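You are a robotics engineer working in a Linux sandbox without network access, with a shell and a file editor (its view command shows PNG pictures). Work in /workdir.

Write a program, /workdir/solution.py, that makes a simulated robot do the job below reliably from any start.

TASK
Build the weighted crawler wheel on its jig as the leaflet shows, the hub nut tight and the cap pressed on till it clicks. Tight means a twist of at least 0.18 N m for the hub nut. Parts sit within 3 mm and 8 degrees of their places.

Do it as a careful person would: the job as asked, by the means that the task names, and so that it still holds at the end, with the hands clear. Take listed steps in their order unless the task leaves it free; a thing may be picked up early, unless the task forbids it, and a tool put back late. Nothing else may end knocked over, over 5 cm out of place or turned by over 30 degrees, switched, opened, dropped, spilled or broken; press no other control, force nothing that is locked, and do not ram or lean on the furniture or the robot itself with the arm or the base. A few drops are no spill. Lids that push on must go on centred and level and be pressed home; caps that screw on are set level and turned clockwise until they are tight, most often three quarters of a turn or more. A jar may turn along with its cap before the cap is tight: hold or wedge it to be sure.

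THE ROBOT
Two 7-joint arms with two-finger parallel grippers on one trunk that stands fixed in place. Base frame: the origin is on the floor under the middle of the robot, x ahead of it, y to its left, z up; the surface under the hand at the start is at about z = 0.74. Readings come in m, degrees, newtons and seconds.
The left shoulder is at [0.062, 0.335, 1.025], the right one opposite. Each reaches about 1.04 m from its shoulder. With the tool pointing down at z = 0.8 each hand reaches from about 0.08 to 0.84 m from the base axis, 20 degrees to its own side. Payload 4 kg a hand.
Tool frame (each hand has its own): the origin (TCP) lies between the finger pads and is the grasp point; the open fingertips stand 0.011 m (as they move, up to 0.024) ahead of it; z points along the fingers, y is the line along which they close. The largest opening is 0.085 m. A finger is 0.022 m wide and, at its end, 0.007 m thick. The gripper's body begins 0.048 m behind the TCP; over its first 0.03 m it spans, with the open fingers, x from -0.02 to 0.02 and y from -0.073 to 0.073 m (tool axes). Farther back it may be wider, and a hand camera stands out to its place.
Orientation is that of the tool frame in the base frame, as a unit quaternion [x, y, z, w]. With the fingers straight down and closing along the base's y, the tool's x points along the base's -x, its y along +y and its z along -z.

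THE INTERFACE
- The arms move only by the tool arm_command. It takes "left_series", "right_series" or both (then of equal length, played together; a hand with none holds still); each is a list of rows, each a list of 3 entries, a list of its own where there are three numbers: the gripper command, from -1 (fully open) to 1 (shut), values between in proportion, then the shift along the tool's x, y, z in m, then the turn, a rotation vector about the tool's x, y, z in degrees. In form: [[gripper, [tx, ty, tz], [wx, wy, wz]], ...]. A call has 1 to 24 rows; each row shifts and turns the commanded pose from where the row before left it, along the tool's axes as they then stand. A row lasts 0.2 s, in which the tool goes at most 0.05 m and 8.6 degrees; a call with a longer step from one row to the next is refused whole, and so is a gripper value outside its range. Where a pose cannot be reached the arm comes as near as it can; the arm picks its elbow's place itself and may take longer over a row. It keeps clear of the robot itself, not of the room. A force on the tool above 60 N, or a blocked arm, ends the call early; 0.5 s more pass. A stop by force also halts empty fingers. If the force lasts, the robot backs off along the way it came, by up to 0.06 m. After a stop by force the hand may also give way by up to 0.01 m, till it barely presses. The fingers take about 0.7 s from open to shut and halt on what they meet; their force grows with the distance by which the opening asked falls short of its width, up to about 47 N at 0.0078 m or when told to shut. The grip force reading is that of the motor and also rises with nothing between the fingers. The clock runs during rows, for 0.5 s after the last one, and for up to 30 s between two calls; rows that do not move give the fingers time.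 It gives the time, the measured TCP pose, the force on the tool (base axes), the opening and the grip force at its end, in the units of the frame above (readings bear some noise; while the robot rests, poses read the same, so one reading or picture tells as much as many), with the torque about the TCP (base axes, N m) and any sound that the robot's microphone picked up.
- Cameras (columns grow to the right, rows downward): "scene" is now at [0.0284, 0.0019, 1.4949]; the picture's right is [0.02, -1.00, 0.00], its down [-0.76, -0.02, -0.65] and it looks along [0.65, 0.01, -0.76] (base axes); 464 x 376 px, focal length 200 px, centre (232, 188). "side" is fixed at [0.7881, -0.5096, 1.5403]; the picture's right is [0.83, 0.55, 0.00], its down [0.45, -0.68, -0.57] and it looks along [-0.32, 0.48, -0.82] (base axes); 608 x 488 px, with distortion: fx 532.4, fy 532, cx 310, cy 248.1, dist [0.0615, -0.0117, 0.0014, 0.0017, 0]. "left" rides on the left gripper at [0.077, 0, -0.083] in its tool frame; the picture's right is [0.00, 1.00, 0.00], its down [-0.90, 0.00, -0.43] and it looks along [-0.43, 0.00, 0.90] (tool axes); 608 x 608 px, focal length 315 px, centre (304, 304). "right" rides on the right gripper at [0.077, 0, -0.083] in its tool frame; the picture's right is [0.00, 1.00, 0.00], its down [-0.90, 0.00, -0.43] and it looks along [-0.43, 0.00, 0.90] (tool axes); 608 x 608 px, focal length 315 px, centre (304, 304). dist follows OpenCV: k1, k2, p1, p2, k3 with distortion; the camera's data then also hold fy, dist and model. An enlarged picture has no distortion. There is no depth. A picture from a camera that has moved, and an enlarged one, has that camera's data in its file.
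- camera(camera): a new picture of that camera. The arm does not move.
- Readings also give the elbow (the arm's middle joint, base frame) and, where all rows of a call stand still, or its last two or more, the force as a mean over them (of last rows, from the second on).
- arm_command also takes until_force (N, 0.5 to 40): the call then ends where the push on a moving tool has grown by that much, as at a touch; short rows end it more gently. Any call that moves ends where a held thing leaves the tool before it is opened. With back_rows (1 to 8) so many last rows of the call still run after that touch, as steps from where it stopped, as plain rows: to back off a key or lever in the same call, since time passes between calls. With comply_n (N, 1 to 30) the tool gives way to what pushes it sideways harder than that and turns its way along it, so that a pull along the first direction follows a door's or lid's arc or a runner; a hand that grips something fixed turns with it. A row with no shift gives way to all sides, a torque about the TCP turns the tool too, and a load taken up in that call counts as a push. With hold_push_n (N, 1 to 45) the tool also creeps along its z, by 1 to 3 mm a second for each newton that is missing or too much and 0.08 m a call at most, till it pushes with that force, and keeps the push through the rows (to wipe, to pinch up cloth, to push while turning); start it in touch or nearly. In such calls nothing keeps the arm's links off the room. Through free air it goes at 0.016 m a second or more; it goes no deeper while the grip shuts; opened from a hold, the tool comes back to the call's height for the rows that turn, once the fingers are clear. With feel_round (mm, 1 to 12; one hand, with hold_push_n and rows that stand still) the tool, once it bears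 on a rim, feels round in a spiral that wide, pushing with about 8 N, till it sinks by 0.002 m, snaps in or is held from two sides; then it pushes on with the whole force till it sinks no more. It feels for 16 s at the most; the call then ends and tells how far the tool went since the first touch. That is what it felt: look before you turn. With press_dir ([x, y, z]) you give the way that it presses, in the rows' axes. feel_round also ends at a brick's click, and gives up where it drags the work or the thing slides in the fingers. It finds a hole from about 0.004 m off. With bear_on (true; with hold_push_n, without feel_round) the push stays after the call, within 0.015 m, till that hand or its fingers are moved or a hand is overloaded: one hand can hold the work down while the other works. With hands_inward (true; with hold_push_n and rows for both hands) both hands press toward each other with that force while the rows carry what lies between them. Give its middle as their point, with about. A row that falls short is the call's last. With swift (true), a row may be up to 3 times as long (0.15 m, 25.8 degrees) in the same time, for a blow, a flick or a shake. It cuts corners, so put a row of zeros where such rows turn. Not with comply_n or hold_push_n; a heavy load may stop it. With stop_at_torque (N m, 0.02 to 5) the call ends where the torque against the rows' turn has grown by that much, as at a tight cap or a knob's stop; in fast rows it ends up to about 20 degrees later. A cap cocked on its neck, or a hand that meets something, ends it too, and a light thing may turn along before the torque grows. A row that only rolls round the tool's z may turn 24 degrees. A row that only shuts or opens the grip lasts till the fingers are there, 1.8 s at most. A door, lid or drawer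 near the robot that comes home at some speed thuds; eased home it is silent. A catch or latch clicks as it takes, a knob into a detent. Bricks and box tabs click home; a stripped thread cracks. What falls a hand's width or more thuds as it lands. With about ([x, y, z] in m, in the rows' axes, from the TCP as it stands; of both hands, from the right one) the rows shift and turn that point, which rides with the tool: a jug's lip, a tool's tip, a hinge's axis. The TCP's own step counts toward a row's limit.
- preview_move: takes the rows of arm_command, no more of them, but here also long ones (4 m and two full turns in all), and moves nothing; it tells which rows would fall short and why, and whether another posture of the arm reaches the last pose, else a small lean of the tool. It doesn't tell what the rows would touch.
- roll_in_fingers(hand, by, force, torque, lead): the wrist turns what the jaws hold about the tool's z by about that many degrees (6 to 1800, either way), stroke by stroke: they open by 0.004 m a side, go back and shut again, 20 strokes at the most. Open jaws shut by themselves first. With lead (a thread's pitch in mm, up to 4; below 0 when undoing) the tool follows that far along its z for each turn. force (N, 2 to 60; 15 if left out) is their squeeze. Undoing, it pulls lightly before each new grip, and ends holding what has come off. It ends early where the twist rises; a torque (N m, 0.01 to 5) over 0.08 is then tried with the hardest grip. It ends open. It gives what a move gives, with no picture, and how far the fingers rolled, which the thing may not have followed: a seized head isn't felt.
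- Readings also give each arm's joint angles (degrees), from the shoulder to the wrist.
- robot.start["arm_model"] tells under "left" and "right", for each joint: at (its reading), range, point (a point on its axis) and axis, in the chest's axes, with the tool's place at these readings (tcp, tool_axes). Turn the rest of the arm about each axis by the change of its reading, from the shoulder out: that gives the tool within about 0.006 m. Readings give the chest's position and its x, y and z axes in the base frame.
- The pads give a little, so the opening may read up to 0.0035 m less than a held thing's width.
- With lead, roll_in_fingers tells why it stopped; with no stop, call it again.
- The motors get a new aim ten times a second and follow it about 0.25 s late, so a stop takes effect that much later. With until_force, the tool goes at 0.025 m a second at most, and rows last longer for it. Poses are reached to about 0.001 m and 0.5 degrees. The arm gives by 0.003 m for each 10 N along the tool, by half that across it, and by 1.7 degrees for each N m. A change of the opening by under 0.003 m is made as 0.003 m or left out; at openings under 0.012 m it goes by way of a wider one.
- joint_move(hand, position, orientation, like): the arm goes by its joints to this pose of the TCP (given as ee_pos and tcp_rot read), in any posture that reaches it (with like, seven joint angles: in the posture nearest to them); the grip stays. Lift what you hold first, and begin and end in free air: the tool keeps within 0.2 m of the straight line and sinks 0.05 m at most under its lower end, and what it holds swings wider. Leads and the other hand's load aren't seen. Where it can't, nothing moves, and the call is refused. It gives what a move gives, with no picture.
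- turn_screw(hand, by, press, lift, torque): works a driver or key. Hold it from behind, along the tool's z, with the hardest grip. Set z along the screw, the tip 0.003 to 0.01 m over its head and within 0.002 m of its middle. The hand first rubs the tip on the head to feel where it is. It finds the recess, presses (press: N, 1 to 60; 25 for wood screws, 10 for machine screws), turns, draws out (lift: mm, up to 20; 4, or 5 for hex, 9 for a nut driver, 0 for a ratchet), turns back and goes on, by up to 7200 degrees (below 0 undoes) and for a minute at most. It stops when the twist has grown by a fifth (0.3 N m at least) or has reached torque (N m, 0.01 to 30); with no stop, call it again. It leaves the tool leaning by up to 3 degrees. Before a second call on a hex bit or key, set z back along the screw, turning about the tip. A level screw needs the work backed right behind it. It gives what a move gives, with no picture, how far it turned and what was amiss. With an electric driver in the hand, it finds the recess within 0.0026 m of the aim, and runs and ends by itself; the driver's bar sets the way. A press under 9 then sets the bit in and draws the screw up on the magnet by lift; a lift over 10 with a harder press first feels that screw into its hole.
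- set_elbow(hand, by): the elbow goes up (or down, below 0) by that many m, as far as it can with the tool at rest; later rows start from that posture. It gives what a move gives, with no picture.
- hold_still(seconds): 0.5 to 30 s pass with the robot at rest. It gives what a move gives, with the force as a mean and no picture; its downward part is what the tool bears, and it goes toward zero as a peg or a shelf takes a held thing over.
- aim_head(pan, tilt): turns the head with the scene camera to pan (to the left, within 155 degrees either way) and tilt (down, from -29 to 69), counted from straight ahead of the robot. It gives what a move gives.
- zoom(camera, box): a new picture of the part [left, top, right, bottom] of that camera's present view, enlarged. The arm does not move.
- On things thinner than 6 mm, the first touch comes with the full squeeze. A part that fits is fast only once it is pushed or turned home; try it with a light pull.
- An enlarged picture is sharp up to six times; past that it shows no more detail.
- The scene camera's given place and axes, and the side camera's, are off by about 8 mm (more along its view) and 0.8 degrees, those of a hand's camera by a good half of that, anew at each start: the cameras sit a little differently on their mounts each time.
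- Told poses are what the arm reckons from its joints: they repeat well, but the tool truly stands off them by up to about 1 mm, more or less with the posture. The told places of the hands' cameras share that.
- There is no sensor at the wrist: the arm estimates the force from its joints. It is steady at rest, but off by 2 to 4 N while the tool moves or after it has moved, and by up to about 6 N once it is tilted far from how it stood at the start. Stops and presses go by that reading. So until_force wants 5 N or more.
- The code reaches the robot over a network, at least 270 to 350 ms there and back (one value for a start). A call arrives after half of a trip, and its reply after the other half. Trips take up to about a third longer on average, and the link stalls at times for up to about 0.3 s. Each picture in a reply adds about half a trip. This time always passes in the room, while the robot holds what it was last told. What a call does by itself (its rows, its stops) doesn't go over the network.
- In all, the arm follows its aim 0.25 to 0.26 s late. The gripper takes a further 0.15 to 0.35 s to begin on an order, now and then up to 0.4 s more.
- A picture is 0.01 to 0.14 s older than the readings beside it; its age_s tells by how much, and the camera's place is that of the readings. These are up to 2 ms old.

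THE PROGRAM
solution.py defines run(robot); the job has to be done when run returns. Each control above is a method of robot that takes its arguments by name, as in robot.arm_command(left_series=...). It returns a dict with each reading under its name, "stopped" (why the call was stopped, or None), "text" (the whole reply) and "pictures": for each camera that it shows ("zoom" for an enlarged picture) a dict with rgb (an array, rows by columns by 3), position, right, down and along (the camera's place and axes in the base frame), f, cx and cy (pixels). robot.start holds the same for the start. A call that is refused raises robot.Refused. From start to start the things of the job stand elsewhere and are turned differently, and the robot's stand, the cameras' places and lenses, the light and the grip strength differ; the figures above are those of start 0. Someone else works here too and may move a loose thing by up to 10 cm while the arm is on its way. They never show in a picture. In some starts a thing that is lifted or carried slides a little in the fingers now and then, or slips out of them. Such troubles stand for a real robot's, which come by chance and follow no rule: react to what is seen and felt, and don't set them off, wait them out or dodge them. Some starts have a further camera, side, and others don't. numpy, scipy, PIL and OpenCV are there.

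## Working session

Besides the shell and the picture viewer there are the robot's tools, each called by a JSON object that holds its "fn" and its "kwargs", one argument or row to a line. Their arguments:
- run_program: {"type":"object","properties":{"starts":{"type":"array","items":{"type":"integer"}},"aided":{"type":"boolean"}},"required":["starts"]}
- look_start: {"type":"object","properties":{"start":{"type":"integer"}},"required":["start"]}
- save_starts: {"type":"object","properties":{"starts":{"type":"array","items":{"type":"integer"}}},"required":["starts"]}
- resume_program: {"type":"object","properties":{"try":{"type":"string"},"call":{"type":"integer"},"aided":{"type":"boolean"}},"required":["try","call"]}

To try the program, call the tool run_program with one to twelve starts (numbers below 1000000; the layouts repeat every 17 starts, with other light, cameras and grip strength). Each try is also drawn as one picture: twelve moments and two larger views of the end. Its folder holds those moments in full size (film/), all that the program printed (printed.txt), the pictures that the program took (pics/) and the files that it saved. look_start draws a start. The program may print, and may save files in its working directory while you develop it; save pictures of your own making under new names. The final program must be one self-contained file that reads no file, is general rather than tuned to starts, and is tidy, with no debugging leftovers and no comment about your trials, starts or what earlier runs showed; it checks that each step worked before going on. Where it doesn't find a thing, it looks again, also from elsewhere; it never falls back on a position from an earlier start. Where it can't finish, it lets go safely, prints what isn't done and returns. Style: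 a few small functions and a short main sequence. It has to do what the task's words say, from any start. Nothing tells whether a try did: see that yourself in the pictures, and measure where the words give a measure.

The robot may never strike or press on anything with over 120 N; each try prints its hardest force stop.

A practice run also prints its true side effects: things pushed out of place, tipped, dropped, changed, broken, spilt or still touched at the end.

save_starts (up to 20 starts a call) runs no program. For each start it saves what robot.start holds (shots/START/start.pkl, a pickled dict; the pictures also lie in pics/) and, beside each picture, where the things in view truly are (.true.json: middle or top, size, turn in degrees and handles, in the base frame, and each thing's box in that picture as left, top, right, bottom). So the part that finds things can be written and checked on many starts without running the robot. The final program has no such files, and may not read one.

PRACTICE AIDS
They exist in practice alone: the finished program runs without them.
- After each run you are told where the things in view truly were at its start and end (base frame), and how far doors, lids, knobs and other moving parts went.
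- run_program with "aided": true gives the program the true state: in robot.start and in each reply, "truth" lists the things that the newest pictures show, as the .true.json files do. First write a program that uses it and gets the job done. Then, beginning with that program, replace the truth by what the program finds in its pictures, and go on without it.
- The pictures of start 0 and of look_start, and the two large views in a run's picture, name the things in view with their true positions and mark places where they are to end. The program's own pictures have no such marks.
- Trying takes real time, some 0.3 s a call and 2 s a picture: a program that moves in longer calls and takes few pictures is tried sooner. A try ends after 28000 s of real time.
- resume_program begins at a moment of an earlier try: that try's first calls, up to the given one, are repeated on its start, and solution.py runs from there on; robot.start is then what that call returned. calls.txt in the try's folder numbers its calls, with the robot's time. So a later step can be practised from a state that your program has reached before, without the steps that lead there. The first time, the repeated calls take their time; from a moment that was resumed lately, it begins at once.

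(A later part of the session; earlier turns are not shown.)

```bash
cd /workdir; cat src/h_work.py
```

```text
# ---------------------------------------------------------------- finding, carrying and fitting parts

NUDGES = [(0, 0), (0.8, 0), (-0.8, 0), (0, 0.8), (0, -0.8), (1.7, 0), (-1.7, 0)]
NUT_TORQUE = 0.35


def seated(part, goal):
    error = middle(part.kind.shape, part.pose) - middle(part.kind.shape, goal)
    return part.share > 0.3 and norm(error[:2]) < 3.5 and -3 < error[2] < 2 and tilt_of(part.pose) < 5


class Worker:
    """Works with one hand at a time; the other one waits beside the trunk."""

    def __init__(self, robot):
        self.robot, self.hands = robot, [Hand(robot, 'left'), Hand(robot, 'right')]
        self.hand, self.scene, self.load, self.origin, self.troubled = self.hands[0], Scene(None), None, None, False

    def get_ready(self):
        """Find the jig, and let each hand calibrate its camera on it and look over its half of the board."""
        for hand in self.hands:
            park(hand)
        rough = find_jig(self.robot, self.hands)
        for hand in self.hands:
            self.use(hand)
            self.scene.plate = hand.plate = calibrate(hand, rough)
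            self.survey(hand.side)
        return True

    def use(self, hand):
        if hand is not self.hand:
            self.rise()
            park(self.hand)
        self.hand, self.scene.plate = hand, hand.plate

    def spare_room(self, tools):
        """For each tool pose, how far the hand and its load are from the known things and from the surroundings."""
        balls = hand_balls(self.hand.opening)
        if self.load:
            balls = np.vstack([balls, np.pad(apply(self.load.pose, self.load.kind.shape.hull[::3]), ((0, 0), (0, 1)))])
        points = apply(tools, balls[:, :3])
        return (self.scene.room(points) - balls[:, 3]).min(-1), (self.scene.elbow_room(points) - balls[:, 3]).min(-1)

    def travel(self, goal, exact=True):
        """Go to the goal: up, across at a height that clears everything, and down."""
        def raised(poses):
            return np.array([shift(z=max(0, height - T[2, 3])) @ T for T in poses])

        hand = self.hand
        distance, rotation = norm((goal - hand.pose)[:3, 3]), sum(norm(rotvec(inv(a) @ b)) for a, b in itertools.pairwise([hand.pose] + hand.way(goal)))
        way = [hand.pose] + hand.way(goal, int(distance / 15 + rotation / 8) + 1)
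        allowed = min(0, *self.spare_room(np.array([hand.pose, goal]))[1])
        for height in min(goal[2, 3], hand.pose[2, 3]) + np.arange(0, 160, 8):
            room, spare = self.spare_room(raised(way))
            if room.min() > 10 and spare.min() >= allowed:
                break
        poses = list(raised([hand.pose] + hand.way(goal, int(max(distance / 38, rotation / 8)) + 1))) + [goal]
        failure = hand.follow([T for T, before in zip(poses, [hand.pose] + poses) if norm(T - before) > 1e-6], rest=2)
        if failure and (exact or hand.reading['stopped']):
            raise Trouble(failure)
        hand.raise_elbow()

    def rise(self, height=HOVER):
        self.hand.follow([shift(z=height) @ self.hand.pose], rest=0)

    def watch(self, point, distance, roll, offset, radius):
        self.travel(outlook(self.hand, point, distance, roll, offset=offset), exact=False)
        return self.hand.look(point, radius)

    def survey(self, side, roll=50, reach=0.):
        """Look over one half of the board."""
        for x, y in (75, 65), (75, 195), (-75, 195), (-75, 65):
            self.scene.scan(self.watch(self.scene.at(x, side * y, BOARD), 280 + 2 * reach, roll, (0, -0.3), 120 + reach), reach)

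    def sightings(self, kind):
        return [part for part in self.scene.loose if part.kind is kind]

    def find(self, kind):
        """A loose part of that kind: one that is in the way, or else the clearest. While one is missing, it is searched for."""
        for roll, reach in (50, 0), (130, 40), (200, 100):
            for hand in sorted(self.hands, key=lambda hand: hand is not self.hand):
                if len(self.sightings(kind)) < len(self.scene.free_seats(kind)):
                    self.use(hand)
                    self.survey(hand.side, roll, reach)
                    self.scene.mishap = True
        if not self.sightings(kind):
            raise Stuck(f'no loose {kind.name} was found')
        return max(self.sightings(kind), key=lambda part: part.share + self.scene.on_jig(part.pose[:3, 3]))

    def replace(self, old, new=None):
        self.scene.loose = [part for part in self.scene.loose if part is not old] + ([new] if new else [])
        return new

    def close_up(self, part):
        others = [other for other in self.scene.wheel + self.scene.loose if other is not part]
        return self.hand.look(middle(part.kind.shape, part.pose), 1.2 * part.kind.shape.radius + 18).among(others)

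    def inspect(self, part):
        """Look at the part and its neighbours anew, then at the part from two sides: gives it, exactly placed, and a view."""
        kind, place = part.kind, middle(part.kind.shape, part.pose)
        self.scene.scan(self.watch(place, 260, 50, (0, -0.3), 125), 100)
        part = min(self.sightings(kind), key=lambda seen: norm(seen.pose[:3, 3] - place), default=None)
        if part is None or norm(part.pose[:3, 3] - place) > 130:
            raise Trouble(f'the {kind.name} is not where it was')
        views, place = [self.close_up(part)], middle(kind.shape, part.pose)
        self.travel(outlook(self.hand, place, 180, 140, offset=(0, 0)), exact=False)
        views.append(self.close_up(part))
        guesses = [part.pose] + search(kind.shape, self.scene.resting(kind, place), views[1], 8, 4)
        pose, share = best_fit(kind.shape, guesses, views, [5, 5, 3, 8, 8, 8], 1.5)
        if kind.symmetry == 90:
            pose, share = best_fit(kind.shape, [pose @ turn(z=a) for a in range(0, 90, 5)], views, [2, 2, 2, 5, 5, 8])
        if share < (0.45 if self.scene.on_jig(place) else 0.35):
            self.replace(part)
            raise Trouble(f'what looked like the {kind.name} is not')
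        return self.replace(part, Part(kind, pose, share)), views[1]

    def choose(self, kind):
        """Inspect a part of that kind with the hand that is to take it: gives the part, a view of it and the plan."""
        part = self.find(kind)
        plan = plan_next(self.scene, self.hands, part)
        for hands in self.hands, None:
            self.use(plan.hand)
            part, view = self.inspect(part)
            plan = plan_next(self.scene, hands or [self.hand], part)
            if plan.hand is self.hand:
                return part, view, plan

    def pick(self, part, view, plan):
        hand, kind = self.hand, part.kind
        hand.open_to(kind.width + kind.gap)
        self.travel(shift(*HOVER * way_out(part.pose)) @ part.pose @ plan.grasp)
        pose, share = fit(kind.shape, part.pose, [view, self.close_up(part)], [1, 1, 0.5, 1.5, 1.5, 2])
        if share < 0.3:
            raise Trouble(f'the {kind.name} is not where it was')
        tool = pose @ plan.grasp
        hand.move(shift(*25 * way_out(pose)) @ tool, rest=0)
        hand.move(tool, step=5, until_force=12)
        hand.open_to(kind.width - kind.squeeze)
        self.load, self.origin = Part(kind, inv(plan.grasp)), pose
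        if self.scene.on_jig(pose[:3, 3]):
            self.origin = laid(kind.shape, plan.goal, free_spots(self.scene, part)[0], self.scene.ground)
        if not self.holding():
            raise Trouble(f'the fingers missed the {kind.name}')
        self.replace(part)
        hand.move(shift(*20 * way_out(pose)) @ tool, step=10, rest=0)

    def holding(self):
        return self.load is not None and -3.5 < self.hand.opening - self.load.kind.width < 4

    def check_load(self):
        """Measure how the load sits in the fingers: as before, unless the picture shows that it slid."""
        hand, (kind, held, _) = self.hand, self.load
        if not self.holding():
            raise Trouble(f'the {kind.name} slipped out')
        view = hand.look(middle(kind.shape, hand.pose @ held), 1.2 * kind.shape.radius + 18)
        pivot = shift(z=tip_ahead(kind.width) - 4)
        swung = [hand.pose @ pivot @ shift(z=z) @ turn(y=a) @ inv(pivot) @ held for z in (0, 4) for a in range(-18, 19, 6)]
        pose, share = fit(kind.shape, hand.pose @ held, [view], [0.5, 0.5, 0.5, 1, 1.5, 1], 1, hand.pose)
        slid, better = best_fit(kind.shape, search(kind.shape, swung, view, 8, 3), [view], [2, 0.5, 2, 1, 4, 1], 1, hand.pose)
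        self.load = Part(kind, inv(hand.pose) @ (slid if better > max(share + 0.12, 0.45) else pose))

    def locate(self, shape, T, reach):
        """The level move that takes a shape on the jig from pose T to where the hand, in its present posture, sees it."""
        view = self.hand.look(middle(shape, T), 1.2 * shape.radius + 15 + reach)
        view.among([part for part in self.scene.wheel[1:] if part.kind.shape is not shape])
        if self.load:
            view.blockers.append(self.load._replace(pose=self.hand.pose @ self.load.pose))
        guesses = [T] + search(shape, [T @ turn(z=a) for a in (0, -4, 4)], view, reach, 2)
        pose, share = best_fit(shape, guesses, [view], [1, 1, 0.1, 0.05, 0.05, 2], 1)
        return pose @ inv(T) if share > 0.4 else np.eye(4)

    def check_seat(self, kind, seat):
        """The seat as it is seen from above it, by the clearest thing that is in line with it."""
        shape, level = {INNER_RIM: (PEG, PEG_HEIGHT), BRASS_WEIGHT: (INNER, 0), LOCK_RING: (INNER, 0), HUB_CAP: (NUT, NUT_HOME)}.get(kind, (STUD, 0))
        return self.locate(shape, self.scene.plate @ shift(z=level), 3) @ seat

    def check_jig(self):
        """Follow the jig, if its board has been pushed."""
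        marks = [(part.kind.shape, part.pose) for part in self.scene.wheel if part.kind in LARGE_KINDS]
        shape, T = marks[-1] if marks else (PEG, self.scene.plate @ shift(z=PEG_HEIGHT))
        self.travel(outlook(self.hand, middle(shape, T), 200, 60), exact=False)
        moved = (self.locate(shape, T, 25) @ T - T)[:2, 3]
        if norm(moved) > 2:
            for hand in self.hands:
                hand.plate = shift(*moved) @ hand.plate
            self.use(self.hand)

    def lower(self, goal):
        """Lower the load to the goal, or till it touches something; gives how far above the goal it stopped."""
        tool = goal @ inv(self.load.pose)
        self.hand.follow([shift(z=-1.5) @ tool], step=2.5, until_force=9)
        if not self.holding():
            raise Trouble(f'the {self.load.kind.name} slipped out')
        return (self.hand.measured() - tool)[2, 3]

    def set_down(self, goal):
        """Put the load down on the table."""
        self.travel(shift(z=30) @ goal @ inv(self.load.pose))
        self.check_load()
        self.hand.move(shift(z=8) @ goal @ inv(self.load.pose))
        self.lower(goal)
        self.scene.loose.append(Part(self.load.kind, goal))
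        self.let_go()

    def insert(self, seat):
        """Line the load up with its seat by sight and lower it in; if it lands on an edge, lift it and try a little aside."""
        hand, kind = self.hand, self.load.kind
        entry = 10 if kind in (INNER_RIM, BRASS_WEIGHT) else self.scene.at(z=INNER.height)[2] - seat[2, 3]
        tool = seat @ inv(self.load.pose)
        forward = unit(tool[:3, 0] * [1, 1, 0])
        aside = kind.shape.radius + 12 if kind in LARGE_KINDS else 0
        self.travel(shift(*(entry + 35) * UP - aside * forward) @ tool, exact=False)
        self.check_load()
        seat = self.check_seat(kind, seat)
        self.travel(shift(z=entry + 14) @ seat @ inv(self.load.pose))
        for along, across in NUDGES:
            self.check_load()
            goal = shift(*along * forward + across * np.cross(UP, forward)) @ seat
            hand.move(shift(z=entry + 3) @ goal @ inv(self.load.pose))
            if self.lower(goal) < 2.5:
                return self.let_go()
            hand.move(shift(z=entry + 6) @ goal @ inv(self.load.pose), step=5)
        raise Trouble(f'the {kind.name} does not go into its seat')

    def let_go(self):
        hand = self.hand
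        hand.open_to(hand.opening + 6)
        self.load = None
        self.withdraw()

    def withdraw(self):
        """Rise clear of the wheel and open wide, so that the fingers hide little from the camera."""
        self.rise(np.clip(TABLE_GUESS + 105 - lowest(self.hand.pose, self.hand.opening), 30, 105))
        self.hand.open_to(FULLY_OPEN)

    def examine(self, kind, seats):
        """Look at the seats from two sides: gives the part of that kind that stands best at one of them, and that seat."""
        views, place, found = [], self.scene.at(z=(middle(kind.shape, seats[0]) - self.scene.at())[2]), []
        radius = kind.shape.radius + norm(kind.seats[0][:2, 3])
        for roll in sorted((55, 150), key=lambda roll: abs(roll - self.hand.posture(self.hand.pose)[4])):
            view = self.watch(place, 150 + radius, roll, (0, -0.1), 1.2 * radius + 18)
            views.append(view.among([part for part in self.scene.wheel if part.kind is not kind or len(kind.seats) > 1]))
        for seat in seats:
            for T in [seat] + search(kind.shape, [shift(z=z) @ seat for z in (0, 3, 6, 10, 20)], views[1], 2, 3):
                pose, share = fit(kind.shape, T, views, [1, 1, 2, 3, 3, 3])
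                found.append((Part(kind, pose, share * any(kind.coloured_like(view.colour(kind.shape, pose)) for view in views)), seat))
        return max(found, key=lambda item: item[0].share)

    def confirm(self, kind):
        """Tell whether one more part of that kind is in its seat, and note it."""
        part, seat = self.examine(kind, self.scene.free_seats(kind))
        if seated(part, seat):
            self.scene.fitted.append(Part(kind, inv(self.scene.plate) @ seat))
        elif part.share > 0.45:
            self.scene.loose.append(part)
        return seated(part, seat)

    def fit_part(self, kind):
        """Make the next move with a part of that kind; tells whether it is now in its seat."""
        if self.troubled and self.confirm(kind):
            return True
        part, view, plan = self.choose(kind)
        self.pick(part, view, plan)
        if not self.scene.on_jig(plan.goal[:3, 3]):
            self.set_down(plan.goal)
            return False
        self.insert(plan.goal)
        if not self.confirm(kind):
            raise Trouble(f'the {kind.name} does not sit in its seat')
        return True

    def get_clear(self):
        """Empty the hand; a part that is still held goes back to where it was taken from."""
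        self.hand.look()
        if self.holding():
            self.set_down(self.origin)
        else:
            self.let_go()

    def put_down_here(self):
        if self.holding():
            self.hand.follow([placed(self.hand.pose, [*self.hand.pose[:2, 3], TABLE_GUESS])], step=5, until_force=8)
            self.let_go()

    def leave(self):
        """Put down what is still held, at the worst right where the hand is, and take the hand clear."""
        for step in self.get_clear, self.put_down_here, lambda: park(self.hand):
            with contextlib.suppress(Trouble, self.robot.Refused):
                step()

    def attempt(self, step, *arguments):
        """Repeat a step till it tells that it is done."""
        for _ in range(10):
            try:
                if self.troubled:
                    self.get_clear()
                if self.troubled and all(hand.plate is not None for hand in self.hands):
                    self.check_jig()
                done, self.troubled = step(*arguments), False
                if done:
                    self.scene.mishap = False
                    return
            except (Trouble, self.robot.Refused) as trouble:
                print(f'Trying again: {trouble}.')
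                self.troubled = self.scene.mishap = True
        raise Stuck('it did not work in several tries')

    def over_stud(self, level, opening):
        """With the hand that reaches it best, the upright tool pose whose fingertips are round the stud at that level."""
        point = self.scene.at(z=level + tip_ahead(opening))
        self.use(min(self.hands, key=lambda hand: hand.strain(placed(facing(hand, point, 150), point)) - 0.1 * (hand is self.hand)))
        point = self.scene.at(z=level + tip_ahead(opening))
        return placed(facing(self.hand, point, 150), point)

    def tighten_nut(self):
        """Run the nut down its thread, putting the hand back in line after every few strokes.

        Tells whether it is down and has withstood the torque twice running."""
        tool = self.over_stud(NUT_HOME + 3, HUB_NUT.width)
        hand, home = self.hand, self.scene.plate @ shift(z=NUT_HOME)
        nut, _ = self.examine(HUB_NUT, [self.scene.plate @ HUB_NUT.seats[0], home])
        tool = shift(*(middle(NUT, nut.pose) - home[:3, 3])[:2]) @ tool
        hand.open_to(HUB_NUT.width + 10)
        self.travel(shift(z=25) @ tool)
        tight = 0
        for _ in range(12):
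            hand.move(tool, step=5, until_force=12)
            hand.reading = self.robot.roll_in_fingers(hand=hand.name, by=420, force=20, torque=NUT_TORQUE, lead=1)
            tight = tight + 1 if 'torque' in (hand.reading['stopped'] or '') else 0
            hand.open_to(HUB_NUT.width + 10)
            hand.look(middle(NUT, home), 25)
            if tight == 2:
                break
        self.withdraw()
        self.scene.fitted[-1] = Part(HUB_NUT, shift(z=NUT_HOME))
        return tight == 2 and seated(*self.examine(HUB_NUT, [home]))

    def press_cap(self):
        """Press on the cap with the shut fingertips, harder and harder; tells whether it clicked home."""
        tool = self.over_stud(CAP_HOME + CAP.height, 0)
        hand, home = self.hand, self.scene.plate @ shift(z=CAP_HOME)
        hand.open_to(1)
        self.travel(shift(z=20) @ tool)
        hand.follow([tool], step=2.5, until_force=6)
        for force in 15, 25, 35, 45:
            if not self.clicked():
                hand.play(hand.still(8), hold_push_n=force)
        hand.look()
        self.withdraw()
        return self.clicked() and seated(*self.examine(HUB_CAP, [home]))

    def clicked(self):
        return any(word in hand.sounds for hand in self.hands for word in ('snap', 'click'))
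```

```bash
cd /workdir; cat dev/trace.py dev/drops.py dev/show.py dev/tr.sh; cat /tmp/t15.py; ls runs/015_start33 | head; ls runs/015_start33/film | head -20
```

```text
# ---- DEV tracing
import pickle, time
np.set_printoptions(precision=2, suppress=True, linewidth=200)
LOG, FITS, LINES = [], [], []
TAG = ['']
NAME = {v: k for k, v in dict(INNER=INNER, WEIGHT=WEIGHT, RING=RING, TYRE=TYRE, OUTER=OUTER, WASHER=WASHER, NUT=NUT, CAP=CAP, PEG=PEG, STUD=STUD).items()}
def note(*a):
    LINES.append(' '.join(str(x) for x in a))
_look = Hand.look
def _traced_look(self, point=None, radius=None):
    v = _look(self, point, radius)
    LOG.append(dict(tag=TAG[0], hand=self.name, tool=v.tool, mount=self.mount, opening=v.opening, f=v.f, centre=v.centre, point=point, radius=radius,
                    t=self.reading['t'], sum=int(v.rgb.astype('i8').sum()), joints=self.read('joint angles'), elbow=self.read('elbow'), plate=self.plate,
                    truth=[t for t in self.reading.get('truth', []) if 'size' in t and max(t['size']) < 0.11]))
    v.index = len(LOG) - 1
    return v
Hand.look = _traced_look
WALL = [0]
def _report(self, what):
    r = self.reading
    if r['left_elbow'][1] > WALL[0]: WALL[:] = r['left_elbow'][1], r['t']
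    extra = [l for l in r['text'].split('\n') if ':' not in l or any(w in l.lower() for w in ('sound', 'heard', 'click', 'felt', 'thud', 'roll'))]
    if r["stopped"] or extra or what:
        note('     [%s t=%.0f]' % (self.name[0], r['t']), what, (r['stopped'] or '').split('; the comm')[0].replace('the force on the tool changed by as much as was asked', 'FORCE'), extra or '', 'F', self.read('wrist_force'), 'p', self.read('ee_pos') * 1000, 'w %.1f' % self.opening)
_play = Hand.play
def _traced_play(self, rows, **o):
    s = _play(self, rows, **o)
    _report(self, o or ('grip %.1f' % ((1 - self.grip) * 42.5) if len(rows) == 1 and not any(rows[0][1]) else ''))
    return s
Hand.play = _traced_play
_fit = fit
def fit(shape, T, views, sigma, reach=1.2, axes=np.eye(4)):
    pose, share = _fit(shape, T, views, sigma, reach, axes)
    import sys
    who = sys._getframe(1)
    while who.f_code.co_name.startswith('<') or who.f_code.co_name == 'best_fit': who = who.f_back
    who = who.f_code.co_name
    if who not in ('identify', 'calibrate'):
        if who in ('inspect', 'examine', 'locate') and FITS and FITS[-1]['who'] == who and FITS[-1]['views'] == [v.index for v in views]:
            if share <= FITS[-1]['share']: return pose, share
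            FITS.pop(); LINES.pop()
        if who == 'check_load' and FITS and FITS[-1]['views'] == [v.index for v in views] and share < FITS[-1]['share'] + 0.05: return pose, share
        FITS.append(dict(who=who, shape=NAME[shape], T=T, pose=pose, share=share, views=[v.index for v in views], sigma=sigma, axes=axes,
                         blockers=[(NAME[p.kind.shape], p.pose) for p in views[-1].blockers]))
        R = axes[:3, :3].T
        note('   fit#%d %s %s v%s share %.2f' % (len(FITS) - 1, who, NAME[shape], FITS[-1]['views'], share), 'at', middle(shape, pose), 'tilt %.1f' % tilt_of(pose),
             'd', R @ (middle(shape, pose) - middle(shape, T)), 'r', R @ rotvec(pose @ inv(T)))
    return pose, share
_pick = Worker.pick
def _traced_pick(self, part, view, plan):
    T = part.pose @ plan.grasp; h = plan.hand
    note('PICK', part.kind.name, h.name, 't=%.0f' % h.reading['t'], 'cost %.1f' % plan.cost, 'lean %.0f/%.0f/%.0f' % (angle(plan.grasp[:3, 2], -UP), angle(T[:3, 2], -UP), angle((plan.goal @ plan.grasp)[:3, 2], -UP)),
         'held', inv(plan.grasp)[:3, 3], 'stretch %.0f/%.0f roll %.0f/%.0f' % (h.posture(T)[1], h.posture((plan.goal @ plan.grasp))[1], h.posture(T)[4], h.posture((plan.goal @ plan.grasp))[4]), 'goal', (inv(self.scene.plate) @ plan.goal)[:3, 3])
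    return _pick(self, part, view, plan)
Worker.pick = _traced_pick
_trouble = Trouble.__init__
def _traced_trouble(self, *a):
    note('!! TROUBLE', *a); Exception.__init__(self, *a)
Trouble.__init__ = _traced_trouble
def dump(**k):
    note('max left elbow y', WALL, 'cpu %.0f' % time.process_time())
    open('trace.txt', 'w').write('\n'.join(LINES) + '\n')
    pickle.dump(dict(log=LOG, fits=FITS, **k), open('log.pkl', 'wb'))

_check_load = Worker.check_load
def _traced_check_load(self):
    before = self.load.pose
    _check_load(self)
    sh = self.load.kind.shape; d = middle(sh, self.load.pose) - middle(sh, before); r = rotvec(self.load.pose @ inv(before))
    tr = [1000 * np.array(t['centre']) - middle(sh, self.hand.pose @ self.load.pose) for t in LOG[-1]['truth'] if 'centre' in t]
    tr = min(tr, key=norm, default=None)
    note('   LOAD', 'SLID' if norm(d) > 1.2 or norm(r) > 3 else '', d, r, 'true-est', None if tr is None else self.hand.pose[:3, :3].T @ tr)
Worker.check_load = _traced_check_load
_lower = Worker.lower
def _traced_lower(self, goal):
    g = _lower(self, goal); note('   GAP %.1f' % g, 'JAM' if g > 2.5 else ''); return g
Worker.lower = _traced_lower
class _Robot:
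    def __init__(self, r): self.r = r
    def __getattr__(self, n): return getattr(self.r, n)
    def roll_in_fingers(self, **k):
        r = self.r.roll_in_fingers(**k); h = k['hand']
        note('     ROLL t=%.0f' % r['t'], r['stopped'], r.get('fingers rolled'), r.get('heard'), np.array(r[h + '_ee_pos']) * 1000, 'M', r[h + '_moment'], 'j7', r[h + '_joint angles'][6])
        return r
_run = run
def run(robot):
    try: _run(_Robot(robot))
    finally: dump()

# ---- DEV: drops made on purpose, to practise the recovery
DROP = dict(rows=None, rng=None, done=collections.Counter(), P=0.6)
_pick2 = Worker.pick
def _drop_pick(self, part, view, plan):
    if DROP['rng'] is None: DROP['rng'] = np.random.default_rng(int(abs(self.hands[0].mount[:3, 3]).sum() * 1e6) % 10 ** 8)
    DROP['rows'] = None
    tr = min((t for t in LOG[-1]['truth']), key=lambda t: norm(1000 * np.array(t['centre']) - middle(part.kind.shape, part.pose)), default=None)
    note('   TRUE', tr and (tr['name'], 1000 * np.array(tr['centre']) - self.scene.at(), tr['tilt']), 'est', middle(part.kind.shape, part.pose) - self.scene.at(), '%.0f' % tilt_of(part.pose))
    _pick2(self, part, view, plan)
    key = len(self.scene.fitted)
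    DROP['done'][key] += 1
    if DROP['done'][key] == 1 and DROP['rng'].random() < DROP['P']:
        DROP['rows'], DROP['worker'] = int(DROP['rng'].integers(1, 10)), self
Worker.pick = _drop_pick
_play2 = Hand.play
def _drop_play(self, rows, **o):
    if DROP['rows'] is not None and DROP['worker'].load and not o:
        for k, row in enumerate(rows):
            DROP['rows'] -= bool(any(row[1]))
            if DROP['rows'] <= 0:
                DROP['rows'] = None
                g = max(-1., 1 - 2 * (self.opening + 7) / 85)
                kind = DROP['worker'].load.kind
                _play2(self, rows[:k] + [[g] + r[1:] for r in rows[k:k + 3]] + [[g, [0, 0, 0], [0, 0, 0]]] * 3)
                note('!! DROP', kind.name, 'hand at', self.measured()[:3, 3] - self.plate[:3, 3])
                self.reading['stopped'] = 'dropped on purpose'
                return 'dropped on purpose'
    return _play2(self, rows, **o)
Hand.play = _drop_play
exec(open('/workdir/dev/lib.py').read())
# usage: show.py run  f12 f13 (fits) or v12 (plain views) ; [size=..] [cols=..]
run=sys.argv[1]; d=load(run); ims=[]; opt=dict(size=400,cols=4)
for a in sys.argv[2:]:
    if '=' in a: k,x=a.split('='); opt[k]=int(x)
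    elif a[0]=='v': ims.append(draw(view(d['log'][int(a[1:])]),None,None,text=a))
    else:
        f=d['fits'][int(a[1:])]; sh=globals()[f['shape']]
        for i in (f['views'] if a[0]=='F' else f['views'][-1:]):
            v=view(d['log'][i])
            if i==f['views'][-1]: v.blockers=[Part(Kind('',globals()[n],0,0,0,0,0),T) for n,T in f['blockers']]
            ims.append(draw(v,sh,f['pose'],text='%s %.2f'%(a,f['share'])))
sheet(ims,cols=min(opt['cols'],len(ims)),size=opt['size'])
#!/bin/bash
# tr.sh run from to
sed -n "$2,$3p" /workdir/runs/$1/trace.txt | sed 's/; the commanded pose[^F]*F/ F/; s/the force on the tool changed by as much as was asked/FORCE/; s/stopped in row/row/; s/(left hand)//; s/(right hand)//; s/{.until_force.: \([0-9]*\)}/uf\1/' | tr -s ' ' | cut -c1-${4:-200}
exec(open('/workdir/dev/lib.py').read())
import time
K={k.shape:k for k in LARGE_KINDS+SMALL_KINDS}
def fitted_at(d,i):
    """parts fitted before view i, from the examine fits"""
    out=[]
    for f in d['fits']:
        if f['who']=='examine' and f['views'][-1]<i and f['share']>0.3:
            k=K[globals()[f['shape']]]; plate=d['log'][f['views'][-1]]['plate']; p=inv(plate)@f['pose']
            seat=min(k.seats,key=lambda s:norm((s-p)[:2,3]))
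            if k is HUB_NUT and p[2,3]<52: out=[q for q in out if q.kind is not k]; seat=shift(z=50)
            if not any(q.kind is k and norm((q.pose-seat)[:2,3])<5 for q in out): out.append(Part(k,seat))
    return out
if __name__=='__main__':
  for run in sys.argv[1:]:
    run=os.path.basename(run); d=load(run); L=d['log']
    for e in L:
        if e['radius'] in (120,125,160) and e['i']>27:
            sc=Scene(e['plate'],fitted_at(d,e['i'])); v=view(e)
            if not sc.fitted or not v.shows(sc.at(z=20)[None])[0]: continue
            sc.mishap=True; t0=time.time(); sc.scan(v,100)
            print(run,e['i'],len(sc.fitted),'%.0fs'%(time.time()-t0),[(p.kind.name,(p.pose[:3,3]-sc.at()).round().tolist(),round(tilt_of(p.pose)),round(p.share,2)) for p in sc.loose if sc.on_jig(p.pose[:3,3])])
calls.txt
film
film.png
log.pkl
pics
printed.txt
solution.py
trace.txt
00_0s.png
01_38s.png
02_99s.png
03_148s.png
04_240s.png
05_338s.png
06_526s.png
07_736s.png
08_922s.png
09_1083s.png
10_1350s.png
11_1533s.png
```

```bash
cd /workdir; grep -n -i "drop\|Trying\|Stopped" runs/015_start33/trace.txt | cut -c1-200 | head -40; grep -n -i "drop\|Trying\|Stopped" runs/015_start25/trace.txt | cut -c1-200 | head -40
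```

```text
39:!! DROP brass weight hand at [-16.37 -35.93 101.5 ]
40:!! TROUBLE dropped on purpose
74:     [l t=435] {'until_force': 9} stopped in row 6 (left hand): FORCE  F [ 0.1  2.4 -2.4] p [615.  125.9 804.9] w 12.1
93:!! DROP brass weight hand at [-18.54   0.36  84.34]
94:!! TROUBLE dropped on purpose
172:     [l t=1522] {'until_force': 8} stopped in row 7 (left hand): FORCE  F [-0.2  1.  -0.7] p [524.1  90.1 781.8] w 12.1
9:!! DROP inner rim hand at [-48.82  94.07  66.98]
10:!! TROUBLE dropped on purpose
41:!! DROP brass weight hand at [-32.52 -35.83 118.08]
42:!! TROUBLE dropped on purpose
71:!! DROP brass weight hand at [  46.58 -135.54   95.5 ]
72:!! TROUBLE dropped on purpose
194:!! DROP tyre hand at [ -2.62  77.57 157.48]
195:!! TROUBLE dropped on purpose
```

```bash
cd /workdir; dev/tr.sh 015_start33 85 180 190
```

```text
PICK brass weight left t=468 cost 1.4 lean 0/0/0 held [ 0. -0. 36.] stretch 692/588 roll 217/203 goal [-19. 0. 4.]
 [l t=471] grip 24.0 F [ 0.1 0.4 -1.5] p [701.9 63.9 858.3] w 23.6
 fit#29 pick WEIGHT v[76, 77] share 0.85 at [697.64 71.17 756.9 ] tilt 0.1 d [-0.02 0.26 -0.36] r [0.07 0.15 0. ]
 [l t=479] uf12 F [ 0.1 1.3 -1.4] p [699. 71. 782.7] w 23.6
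 [l t=481] grip 3.0 F [-0.2 1.6 0.5] p [699. 71. 782.7] w 11.5
 fit#30 check_load WEIGHT v[78] share 0.76 at [595.8 103.43 814.66] tilt 0.4 d [-0.15 0.18 0.42] r [ 0.1 -0.12 0. ]
 LOAD [-0.15 0.18 0.42] [ 0.1 -0.12 0. ] true-est [ 0.2 -0.57 -0.34]
 fit#31 locate INNER v[79] share 0.77 at [614.26 103.6 788.66] tilt 0.0 d [0.33 0.3 0.01] r [ 0. -0. 0.48]
!! DROP brass weight hand at [-18.54 0.36 84.34]
!! TROUBLE dropped on purpose
 [l t=491] grip 24.3 F [-1. 1.1 -2.3] p [596. 104.2 839.4] w 24.5
 [l t=494] grip 85.0 F [-1.3 1. -1.2] p [595.9 104.1 869.2] w 85.3
 fit#32 locate INNER v[81] share 0.71 at [614.43 103.37 788.64] tilt 0.0 d [ 0.01 -0.01 -0.01] r [-0.01 0. 0.03]
 fit#33 examine WEIGHT v[82, 83] share 0.11 at [596.59 103.73 789.86] tilt 0.6 d [ 0.11 0.09 -0.3 ] r [-0.3 0.48 0. ]
 fit#34 inspect WEIGHT v[97, 98] share 0.19 at [613.73 84.04 780.14] tilt 3.0 d [ 0.06 -0.06 0.09] r [-1.39 -0.07 -0.11]
!! TROUBLE what looked like the brass weight is not
 [l t=626] grip 85.0 F [-1.6 -0.1 0. ] p [614. 83.8 869.1] w 85.3
 [l t=628] grip 85.0 F [-1.1 -0.2 -1.3] p [614.1 83.8 898.8] w 85.3
 fit#35 locate INNER v[100] share 0.73 at [614.47 103.21 788.64] tilt 0.0 d [-0.01 0.01 -0.01] r [-0.01 -0. 0.05]
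 fit#36 examine WEIGHT v[101, 102] share 0.11 at [596.19 104.01 770.07] tilt 1.7 d [ 0.45 -0.01 -0.09] r [ 1.56 -0.56 0. ]
 fit#37 inspect WEIGHT v[116, 117] share 0.20 at [614.12 84.07 780.23] tilt 4.1 d [ 0.19 0.02 -0.05] r [-0.43 -0.23 0.15]
!! TROUBLE what looked like the brass weight is not
 [l t=750] grip 85.0 F [-0.8 0.9 -1. ] p [614.1 83.4 868.7] w 85.3
 [l t=752] grip 85.0 F [-1. 0.6 -2. ] p [613.9 83.5 899. ] w 85.3
 fit#38 locate INNER v[119] share 0.71 at [614.68 103.53 788.65] tilt 0.0 d [-0.06 -0.5 -0. ] r [-0. 0. 0.25]
 fit#39 examine WEIGHT v[120, 121] share 0.11 at [615.38 84.14 779.61] tilt 1.1 d [-0.06 -0.06 -0.54] r [-0.9 0.65 0. ]
 fit#40 inspect WEIGHT v[135, 136] share 0.24 at [612.07 85.58 765.5 ] tilt 27.6 d [-0.06 -0.36 -1.53] r [-4.64 -1.77 1.26]
!! TROUBLE what looked like the brass weight is not
 [l t=880] grip 85.0 F [-0.7 1.4 -3. ] p [615. 83.5 869. ] w 85.3
 [l t=882] grip 85.0 F [-0.9 -0.3 -0.5] p [615.1 83.6 898.6] w 85.3
 fit#41 locate INNER v[138] share 0.71 at [614.35 103.46 788.64] tilt 0.0 d [ 0.01 0. -0.01] r [-0.01 -0. 0.02]
 fit#42 examine WEIGHT v[139, 140] share 0.09 at [596.95 103.15 790.67] tilt 1.6 d [-0.27 -0.13 0.52] r [-0.26 1.61 -0. ]
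 fit#43 inspect WEIGHT v[154, 155] share 0.19 at [613.98 83.93 780.06] tilt 4.8 d [ 0.03 -0.01 0.02] r [-0.03 -0.33 -0.1 ]
!! TROUBLE what looked like the brass weight is not
 [l t=1013] grip 85.0 F [ 0.1 1. -0.4] p [615.3 83.4 867.9] w 85.3
 [l t=1016] grip 85.0 F [-0.5 -1.1 -0.3] p [615.5 83.5 898.2] w 85.3
 fit#44 locate INNER v[157] share 0.72 at [614.23 103.36 788.64] tilt 0.0 d [-0. -0.01 -0.01] r [-0.01 -0. 0.03]
 fit#45 examine WEIGHT v[158, 159] share 0.11 at [596.61 103.58 790.12] tilt 0.6 d [ 0.13 -0.06 -0.03] r [-0.18 0.54 0. ]
 fit#46 inspect WEIGHT v[177, 178] share 0.42 at [590.84 105.79 775.83] tilt 94.5 d [-0.03 -0.05 0.21] r [-0.02 -0.03 -0.16]
!! TROUBLE what looked like the brass weight is not
 [l t=1166] grip 85.0 F [ 0.4 0.1 -1.4] p [592.2 104.8 864.3] w 85.3
 [l t=1168] grip 85.0 F [-0.8 1. -1.8] p [591.4 105.1 894.4] w 85.3
 fit#47 locate INNER v[180] share 0.71 at [614.29 103.38 788.64] tilt 0.0 d [ 0. -0.01 -0.01] r [-0.01 0. 0.04]
 fit#48 examine WEIGHT v[181, 182] share 0.12 at [596.59 103.4 789.71] tilt 0.6 d [-0.12 0.04 -0.45] r [-0.07 0.59 -0. ]
 fit#49 inspect WEIGHT v[196, 197] share 0.28 at [614.3 88.16 766.83] tilt 36.8 d [0.18 0.21 0.11] r [ 1.39 -0.99 -0.78]
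!! TROUBLE what looked like the brass weight is not
 [l t=1298] grip 85.0 F [ 0.5 1.1 -2.2] p [614.4 83.4 868.1] w 85.3
 [l t=1300] grip 85.0 F [-0.5 0.7 -1.4] p [613.8 83.7 898.2] w 85.3
 fit#50 locate INNER v[199] share 0.72 at [614.51 103.62 788.65] tilt 0.0 d [-0.23 -0.42 -0.01] r [-0.01 0. 0.34]
 fit#51 examine WEIGHT v[200, 201] share 0.15 at [596.31 103.75 769.01] tilt 1.7 d [ 0.57 -0.27 -1.15] r [-1.37 -0.92 -0.01]
 fit#52 inspect WEIGHT v[215, 216] share 0.82 at [526.66 88.99 756.5 ] tilt 0.1 d [ 0.17 -0.26 0.35] r [ 0.04 -0.12 0.04]
 TRUE ('brass weight', array([-87.74, -14.04, 1.84]), 0) est [-88.08 -15.05 1.36] 0
PICK brass weight left t=1417 cost 1.4 lean 0/0/0 held [ 0. -0. 36.] stretch 530/588 roll 133/203 goal [-19. 0. 4.]
 [l t=1421] grip 24.0 F [-0.9 0.3 -2.3] p [529.8 81.5 858.8] w 24.8
 fit#53 pick WEIGHT v[216, 217] share 0.88 at [526.51 89.02 756.47] tilt 0.2 d [-0.15 0.04 -0.05] r [ 0.03 -0.05 -0. ]
 [l t=1426] uf12 F [-1.5 -0.5 -2. ] p [527. 89.2 781.3] w 24.8
 [l t=1427] grip 3.0 F [-1.4 -0.5 -1.7] p [527.1 89.1 781.7] w 12.1
 fit#54 check_load WEIGHT v[218] share 0.81 at [595.71 103.22 815.56] tilt 0.5 d [0.16 0.18 0.17] r [0.03 0.24 0. ]
 LOAD [0.16 0.18 0.17] [0.03 0.24 0. ] true-est [ 0.29 -0.79 -0.44]
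 fit#55 locate INNER v[219] share 0.73 at [614.34 103.53 788.67] tilt 0.0 d [-0.05 -0.01 0.01] r [-0. -0.01 0.16]
 fit#56 check_load WEIGHT v[220] share 0.46 at [595.56 103.62 794.43] tilt 0.2 d [ 0.03 -0. -0.02] r [ 0.04 0.06 -0. ]
 LOAD [ 0.03 -0. -0.02] [ 0.04 0.06 -0. ] true-est [ 0.45 -1.37 -0.57]
!! TROUBLE the left hand fell short
!! TROUBLE the left hand fell short
 fit#57 check_load WEIGHT v[223] share 0.57 at [526.58 88.2 786.07] tilt 3.8 d [ 0.35 -0.01 -0.21] r [ 0.13 -3.59 0. ]
 fit#58 check_load WEIGHT v[223] share 0.89 at [526.46 88.8 786.32] tilt 7.5 d [ 0.22 -0.04 -0.45] r [ 0.34 -1.26 0.04]
 LOAD SLID [-0.25 -0.04 -0.48] [ 0.38 -7.28 0.03] true-est [-1.05 -0.83 -0.63]
 [l t=1452] uf9 F [-0.9 0.1 1.3] p [526.6 91.7 781.2] w 11.5
 GAP 0.2 
 [l t=1454] grip 17.5 F [-0.6 -0.4 -2. ] p [526.5 92. 780.3] w 17.7
 [l t=1458] grip 85.0 F [-1. -0.6 -1.8] p [526.6 92.4 871.4] w 85.3
 fit#59 locate INNER v[224] share 0.75 at [614.31 103.6 788.64] tilt 0.0 d [ 0.01 0. -0.01] r [-0.01 -0. 0.05]
 fit#60 examine WEIGHT v[225, 226] share 0.13 at [596.9 103.61 789.82] tilt 1.3 d [-0.09 0.05 -0.34] r [-1.21 -0.51 -0. ]
 fit#61 inspect WEIGHT v[228, 229] share 0.88 at [526.81 88.92 756.86] tilt 0.1 d [-0.31 0.08 0.86] r [-0.03 -0.02 0.01]
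 TRUE ('brass weight', array([-87.74, -14.04, 1.84]), 0) est [-87.93 -15.13 1.72] 0
PICK brass weight left t=1488 cost 1.4 lean 0/0/0 held [ 0. -0. 36.] stretch 530/588 roll 118/203 goal [-19. 0. 4.]
 [l t=1491] grip 24.0 F [-0.3 1. -2.4] p [529.9 82.6 857.5] w 24.5
 fit#62 pick WEIGHT v[229, 230] share 0.89 at [526.76 88.86 756.66] tilt 0.1 d [-0.05 -0.05 -0.22] r [ 0.09 0.04 -0. ]
 [l t=1496] uf12 F [-0.6 0.4 -1.3] p [527.6 88.8 781.6] w 24.5
 [l t=1498] grip 3.0 F [-0.6 0.4 -1.2] p [527.5 88.8 781.5] w 12.1
 fit#63 check_load WEIGHT v[231] share 0.84 at [595.41 103.72 815.6 ] tilt 0.4 d [-0.02 0.19 0.18] r [-0.13 0.34 0. ]
 LOAD [-0.02 0.19 0.18] [-0.13 0.34 0. ] true-est [ 0.59 -1.28 -0.4 ]
 fit#64 locate INNER v[232] share 0.72 at [614.27 103.74 788.67] tilt 0.0 d [ 0.08 -0.02 0.01] r [-0. -0.01 0.21]
 fit#65 check_load WEIGHT v[233] share 0.55 at [595.32 103.91 794.41] tilt 0.4 d [ 0. -0. 0.01] r [ 0.05 0.12 -0. ]
 LOAD [ 0. -0. 0.01] [ 0.05 0.12 -0. ] true-est [ 0.68 -1.09 -0.58]
!! TROUBLE the left hand fell short
!! TROUBLE the left hand fell short
 [l t=1522] uf8 row 7 : FORCE F [-0.2 1. -0.7] p [524.1 90.1 781.8] w 12.1
 [l t=1523] grip 18.1 F [-1.3 0.6 -0.9] p [524.3 90.1 781.7] w 18.3
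 [l t=1527] grip 85.0 F [-1.8 -0.6 -2.2] p [524.1 90.1 869.5] w 85.3
max left elbow y [0.3739, 907.7] cpu 512
```

```bash
cd /workdir; python3 dev/show.py 015_start33 v82 v83 F46 v96 F34 v79 size=400 cols=4; cp /tmp/m.png /tmp/m1.png; grep -n -i "drop\|TROUBLE" runs/015_start38/trace.txt | cut -c1-150 | head -20; dev/tr.sh 015_start25 190 205 170
```

```text
27:!! DROP brass weight hand at [-56.32 -79.47 103.17]
28:!! TROUBLE dropped on purpose
77:!! DROP brass weight hand at [ 0.36 17.66 84.77]
78:!! TROUBLE dropped on purpose
100:!! TROUBLE the brass weight is not where it was
105:!! TROUBLE the brass weight is not where it was
111:!! TROUBLE what looked like the brass weight is not
116:!! TROUBLE the brass weight is not where it was
122:!! TROUBLE what looked like the brass weight is not
127:!! TROUBLE the brass weight is not where it was
132:!! TROUBLE the brass weight is not where it was
138:!! TROUBLE what looked like the brass weight is not
143:!! TROUBLE the brass weight is not where it was
148:!! TROUBLE the brass weight is not where it was
 [l t=961] grip 34.5 F [ 0.3 -0.1 -0.1] p [732.9 245.9 859.6] w 34.4
 fit#60 pick TYRE v[136, 137] share 0.60 at [729.01 251.91 767.77] tilt 0.4 d [-0.8 0.08 -0.39] r [-0. 0.11 -0. ]
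 [l t=968] uf12 F [0.6 2.5 1. ] p [699.8 280.7 800.8] w 34.4
 [l t=970] grip 16.5 F [0.3 2.8 1.5] p [699.9 280.9 801.3] w 24.8
!! DROP tyre hand at [ -2.62 77.57 157.48]
!! TROUBLE dropped on purpose
 [l t=976] grip 38.0 F [ 0.5 -0.4 0.1] p [662.6 132.8 913. ] w 38.0
 [l t=979] grip 85.0 F [0.6 0. 1.3] p [662.1 132.9 942.4] w 85.3
 fit#61 locate RING v[139] share 0.46 at [664.39 53.18 776.6 ] tilt 0.0 d [ 0. 0.01 -0.01] r [ 0. -0. -0.]
 fit#62 examine TYRE v[140, 141] share 0.10 at [665.1 53.69 783.88] tilt 0.3 d [-0.06 -0.04 0.26] r [-0.04 0.3 0. ]
!! TROUBLE the tyre is not where it was
 [l t=1127] grip 85.0 F [1.6 1. 0.3] p [711.9 144.5 963.5] w 85.3
 [l t=1129] grip 85.0 F [-0.7 0.8 -0.1] p [711.8 144. 993.1] w 85.3
 fit#63 locate RING v[160] share 0.44 at [664.42 53.08 776.61] tilt 0.0 d [ 0. -0. -0.] r [ 0. -0. -0.]
 fit#64 examine TYRE v[161, 162] share 0.13 at [666.93 51.21 780.58] tilt 0.5 d [ 0.06 -0.06 -0.04] r [-0.47 -0.02 0. ]
!! TROUBLE the tyre is not where it was
```

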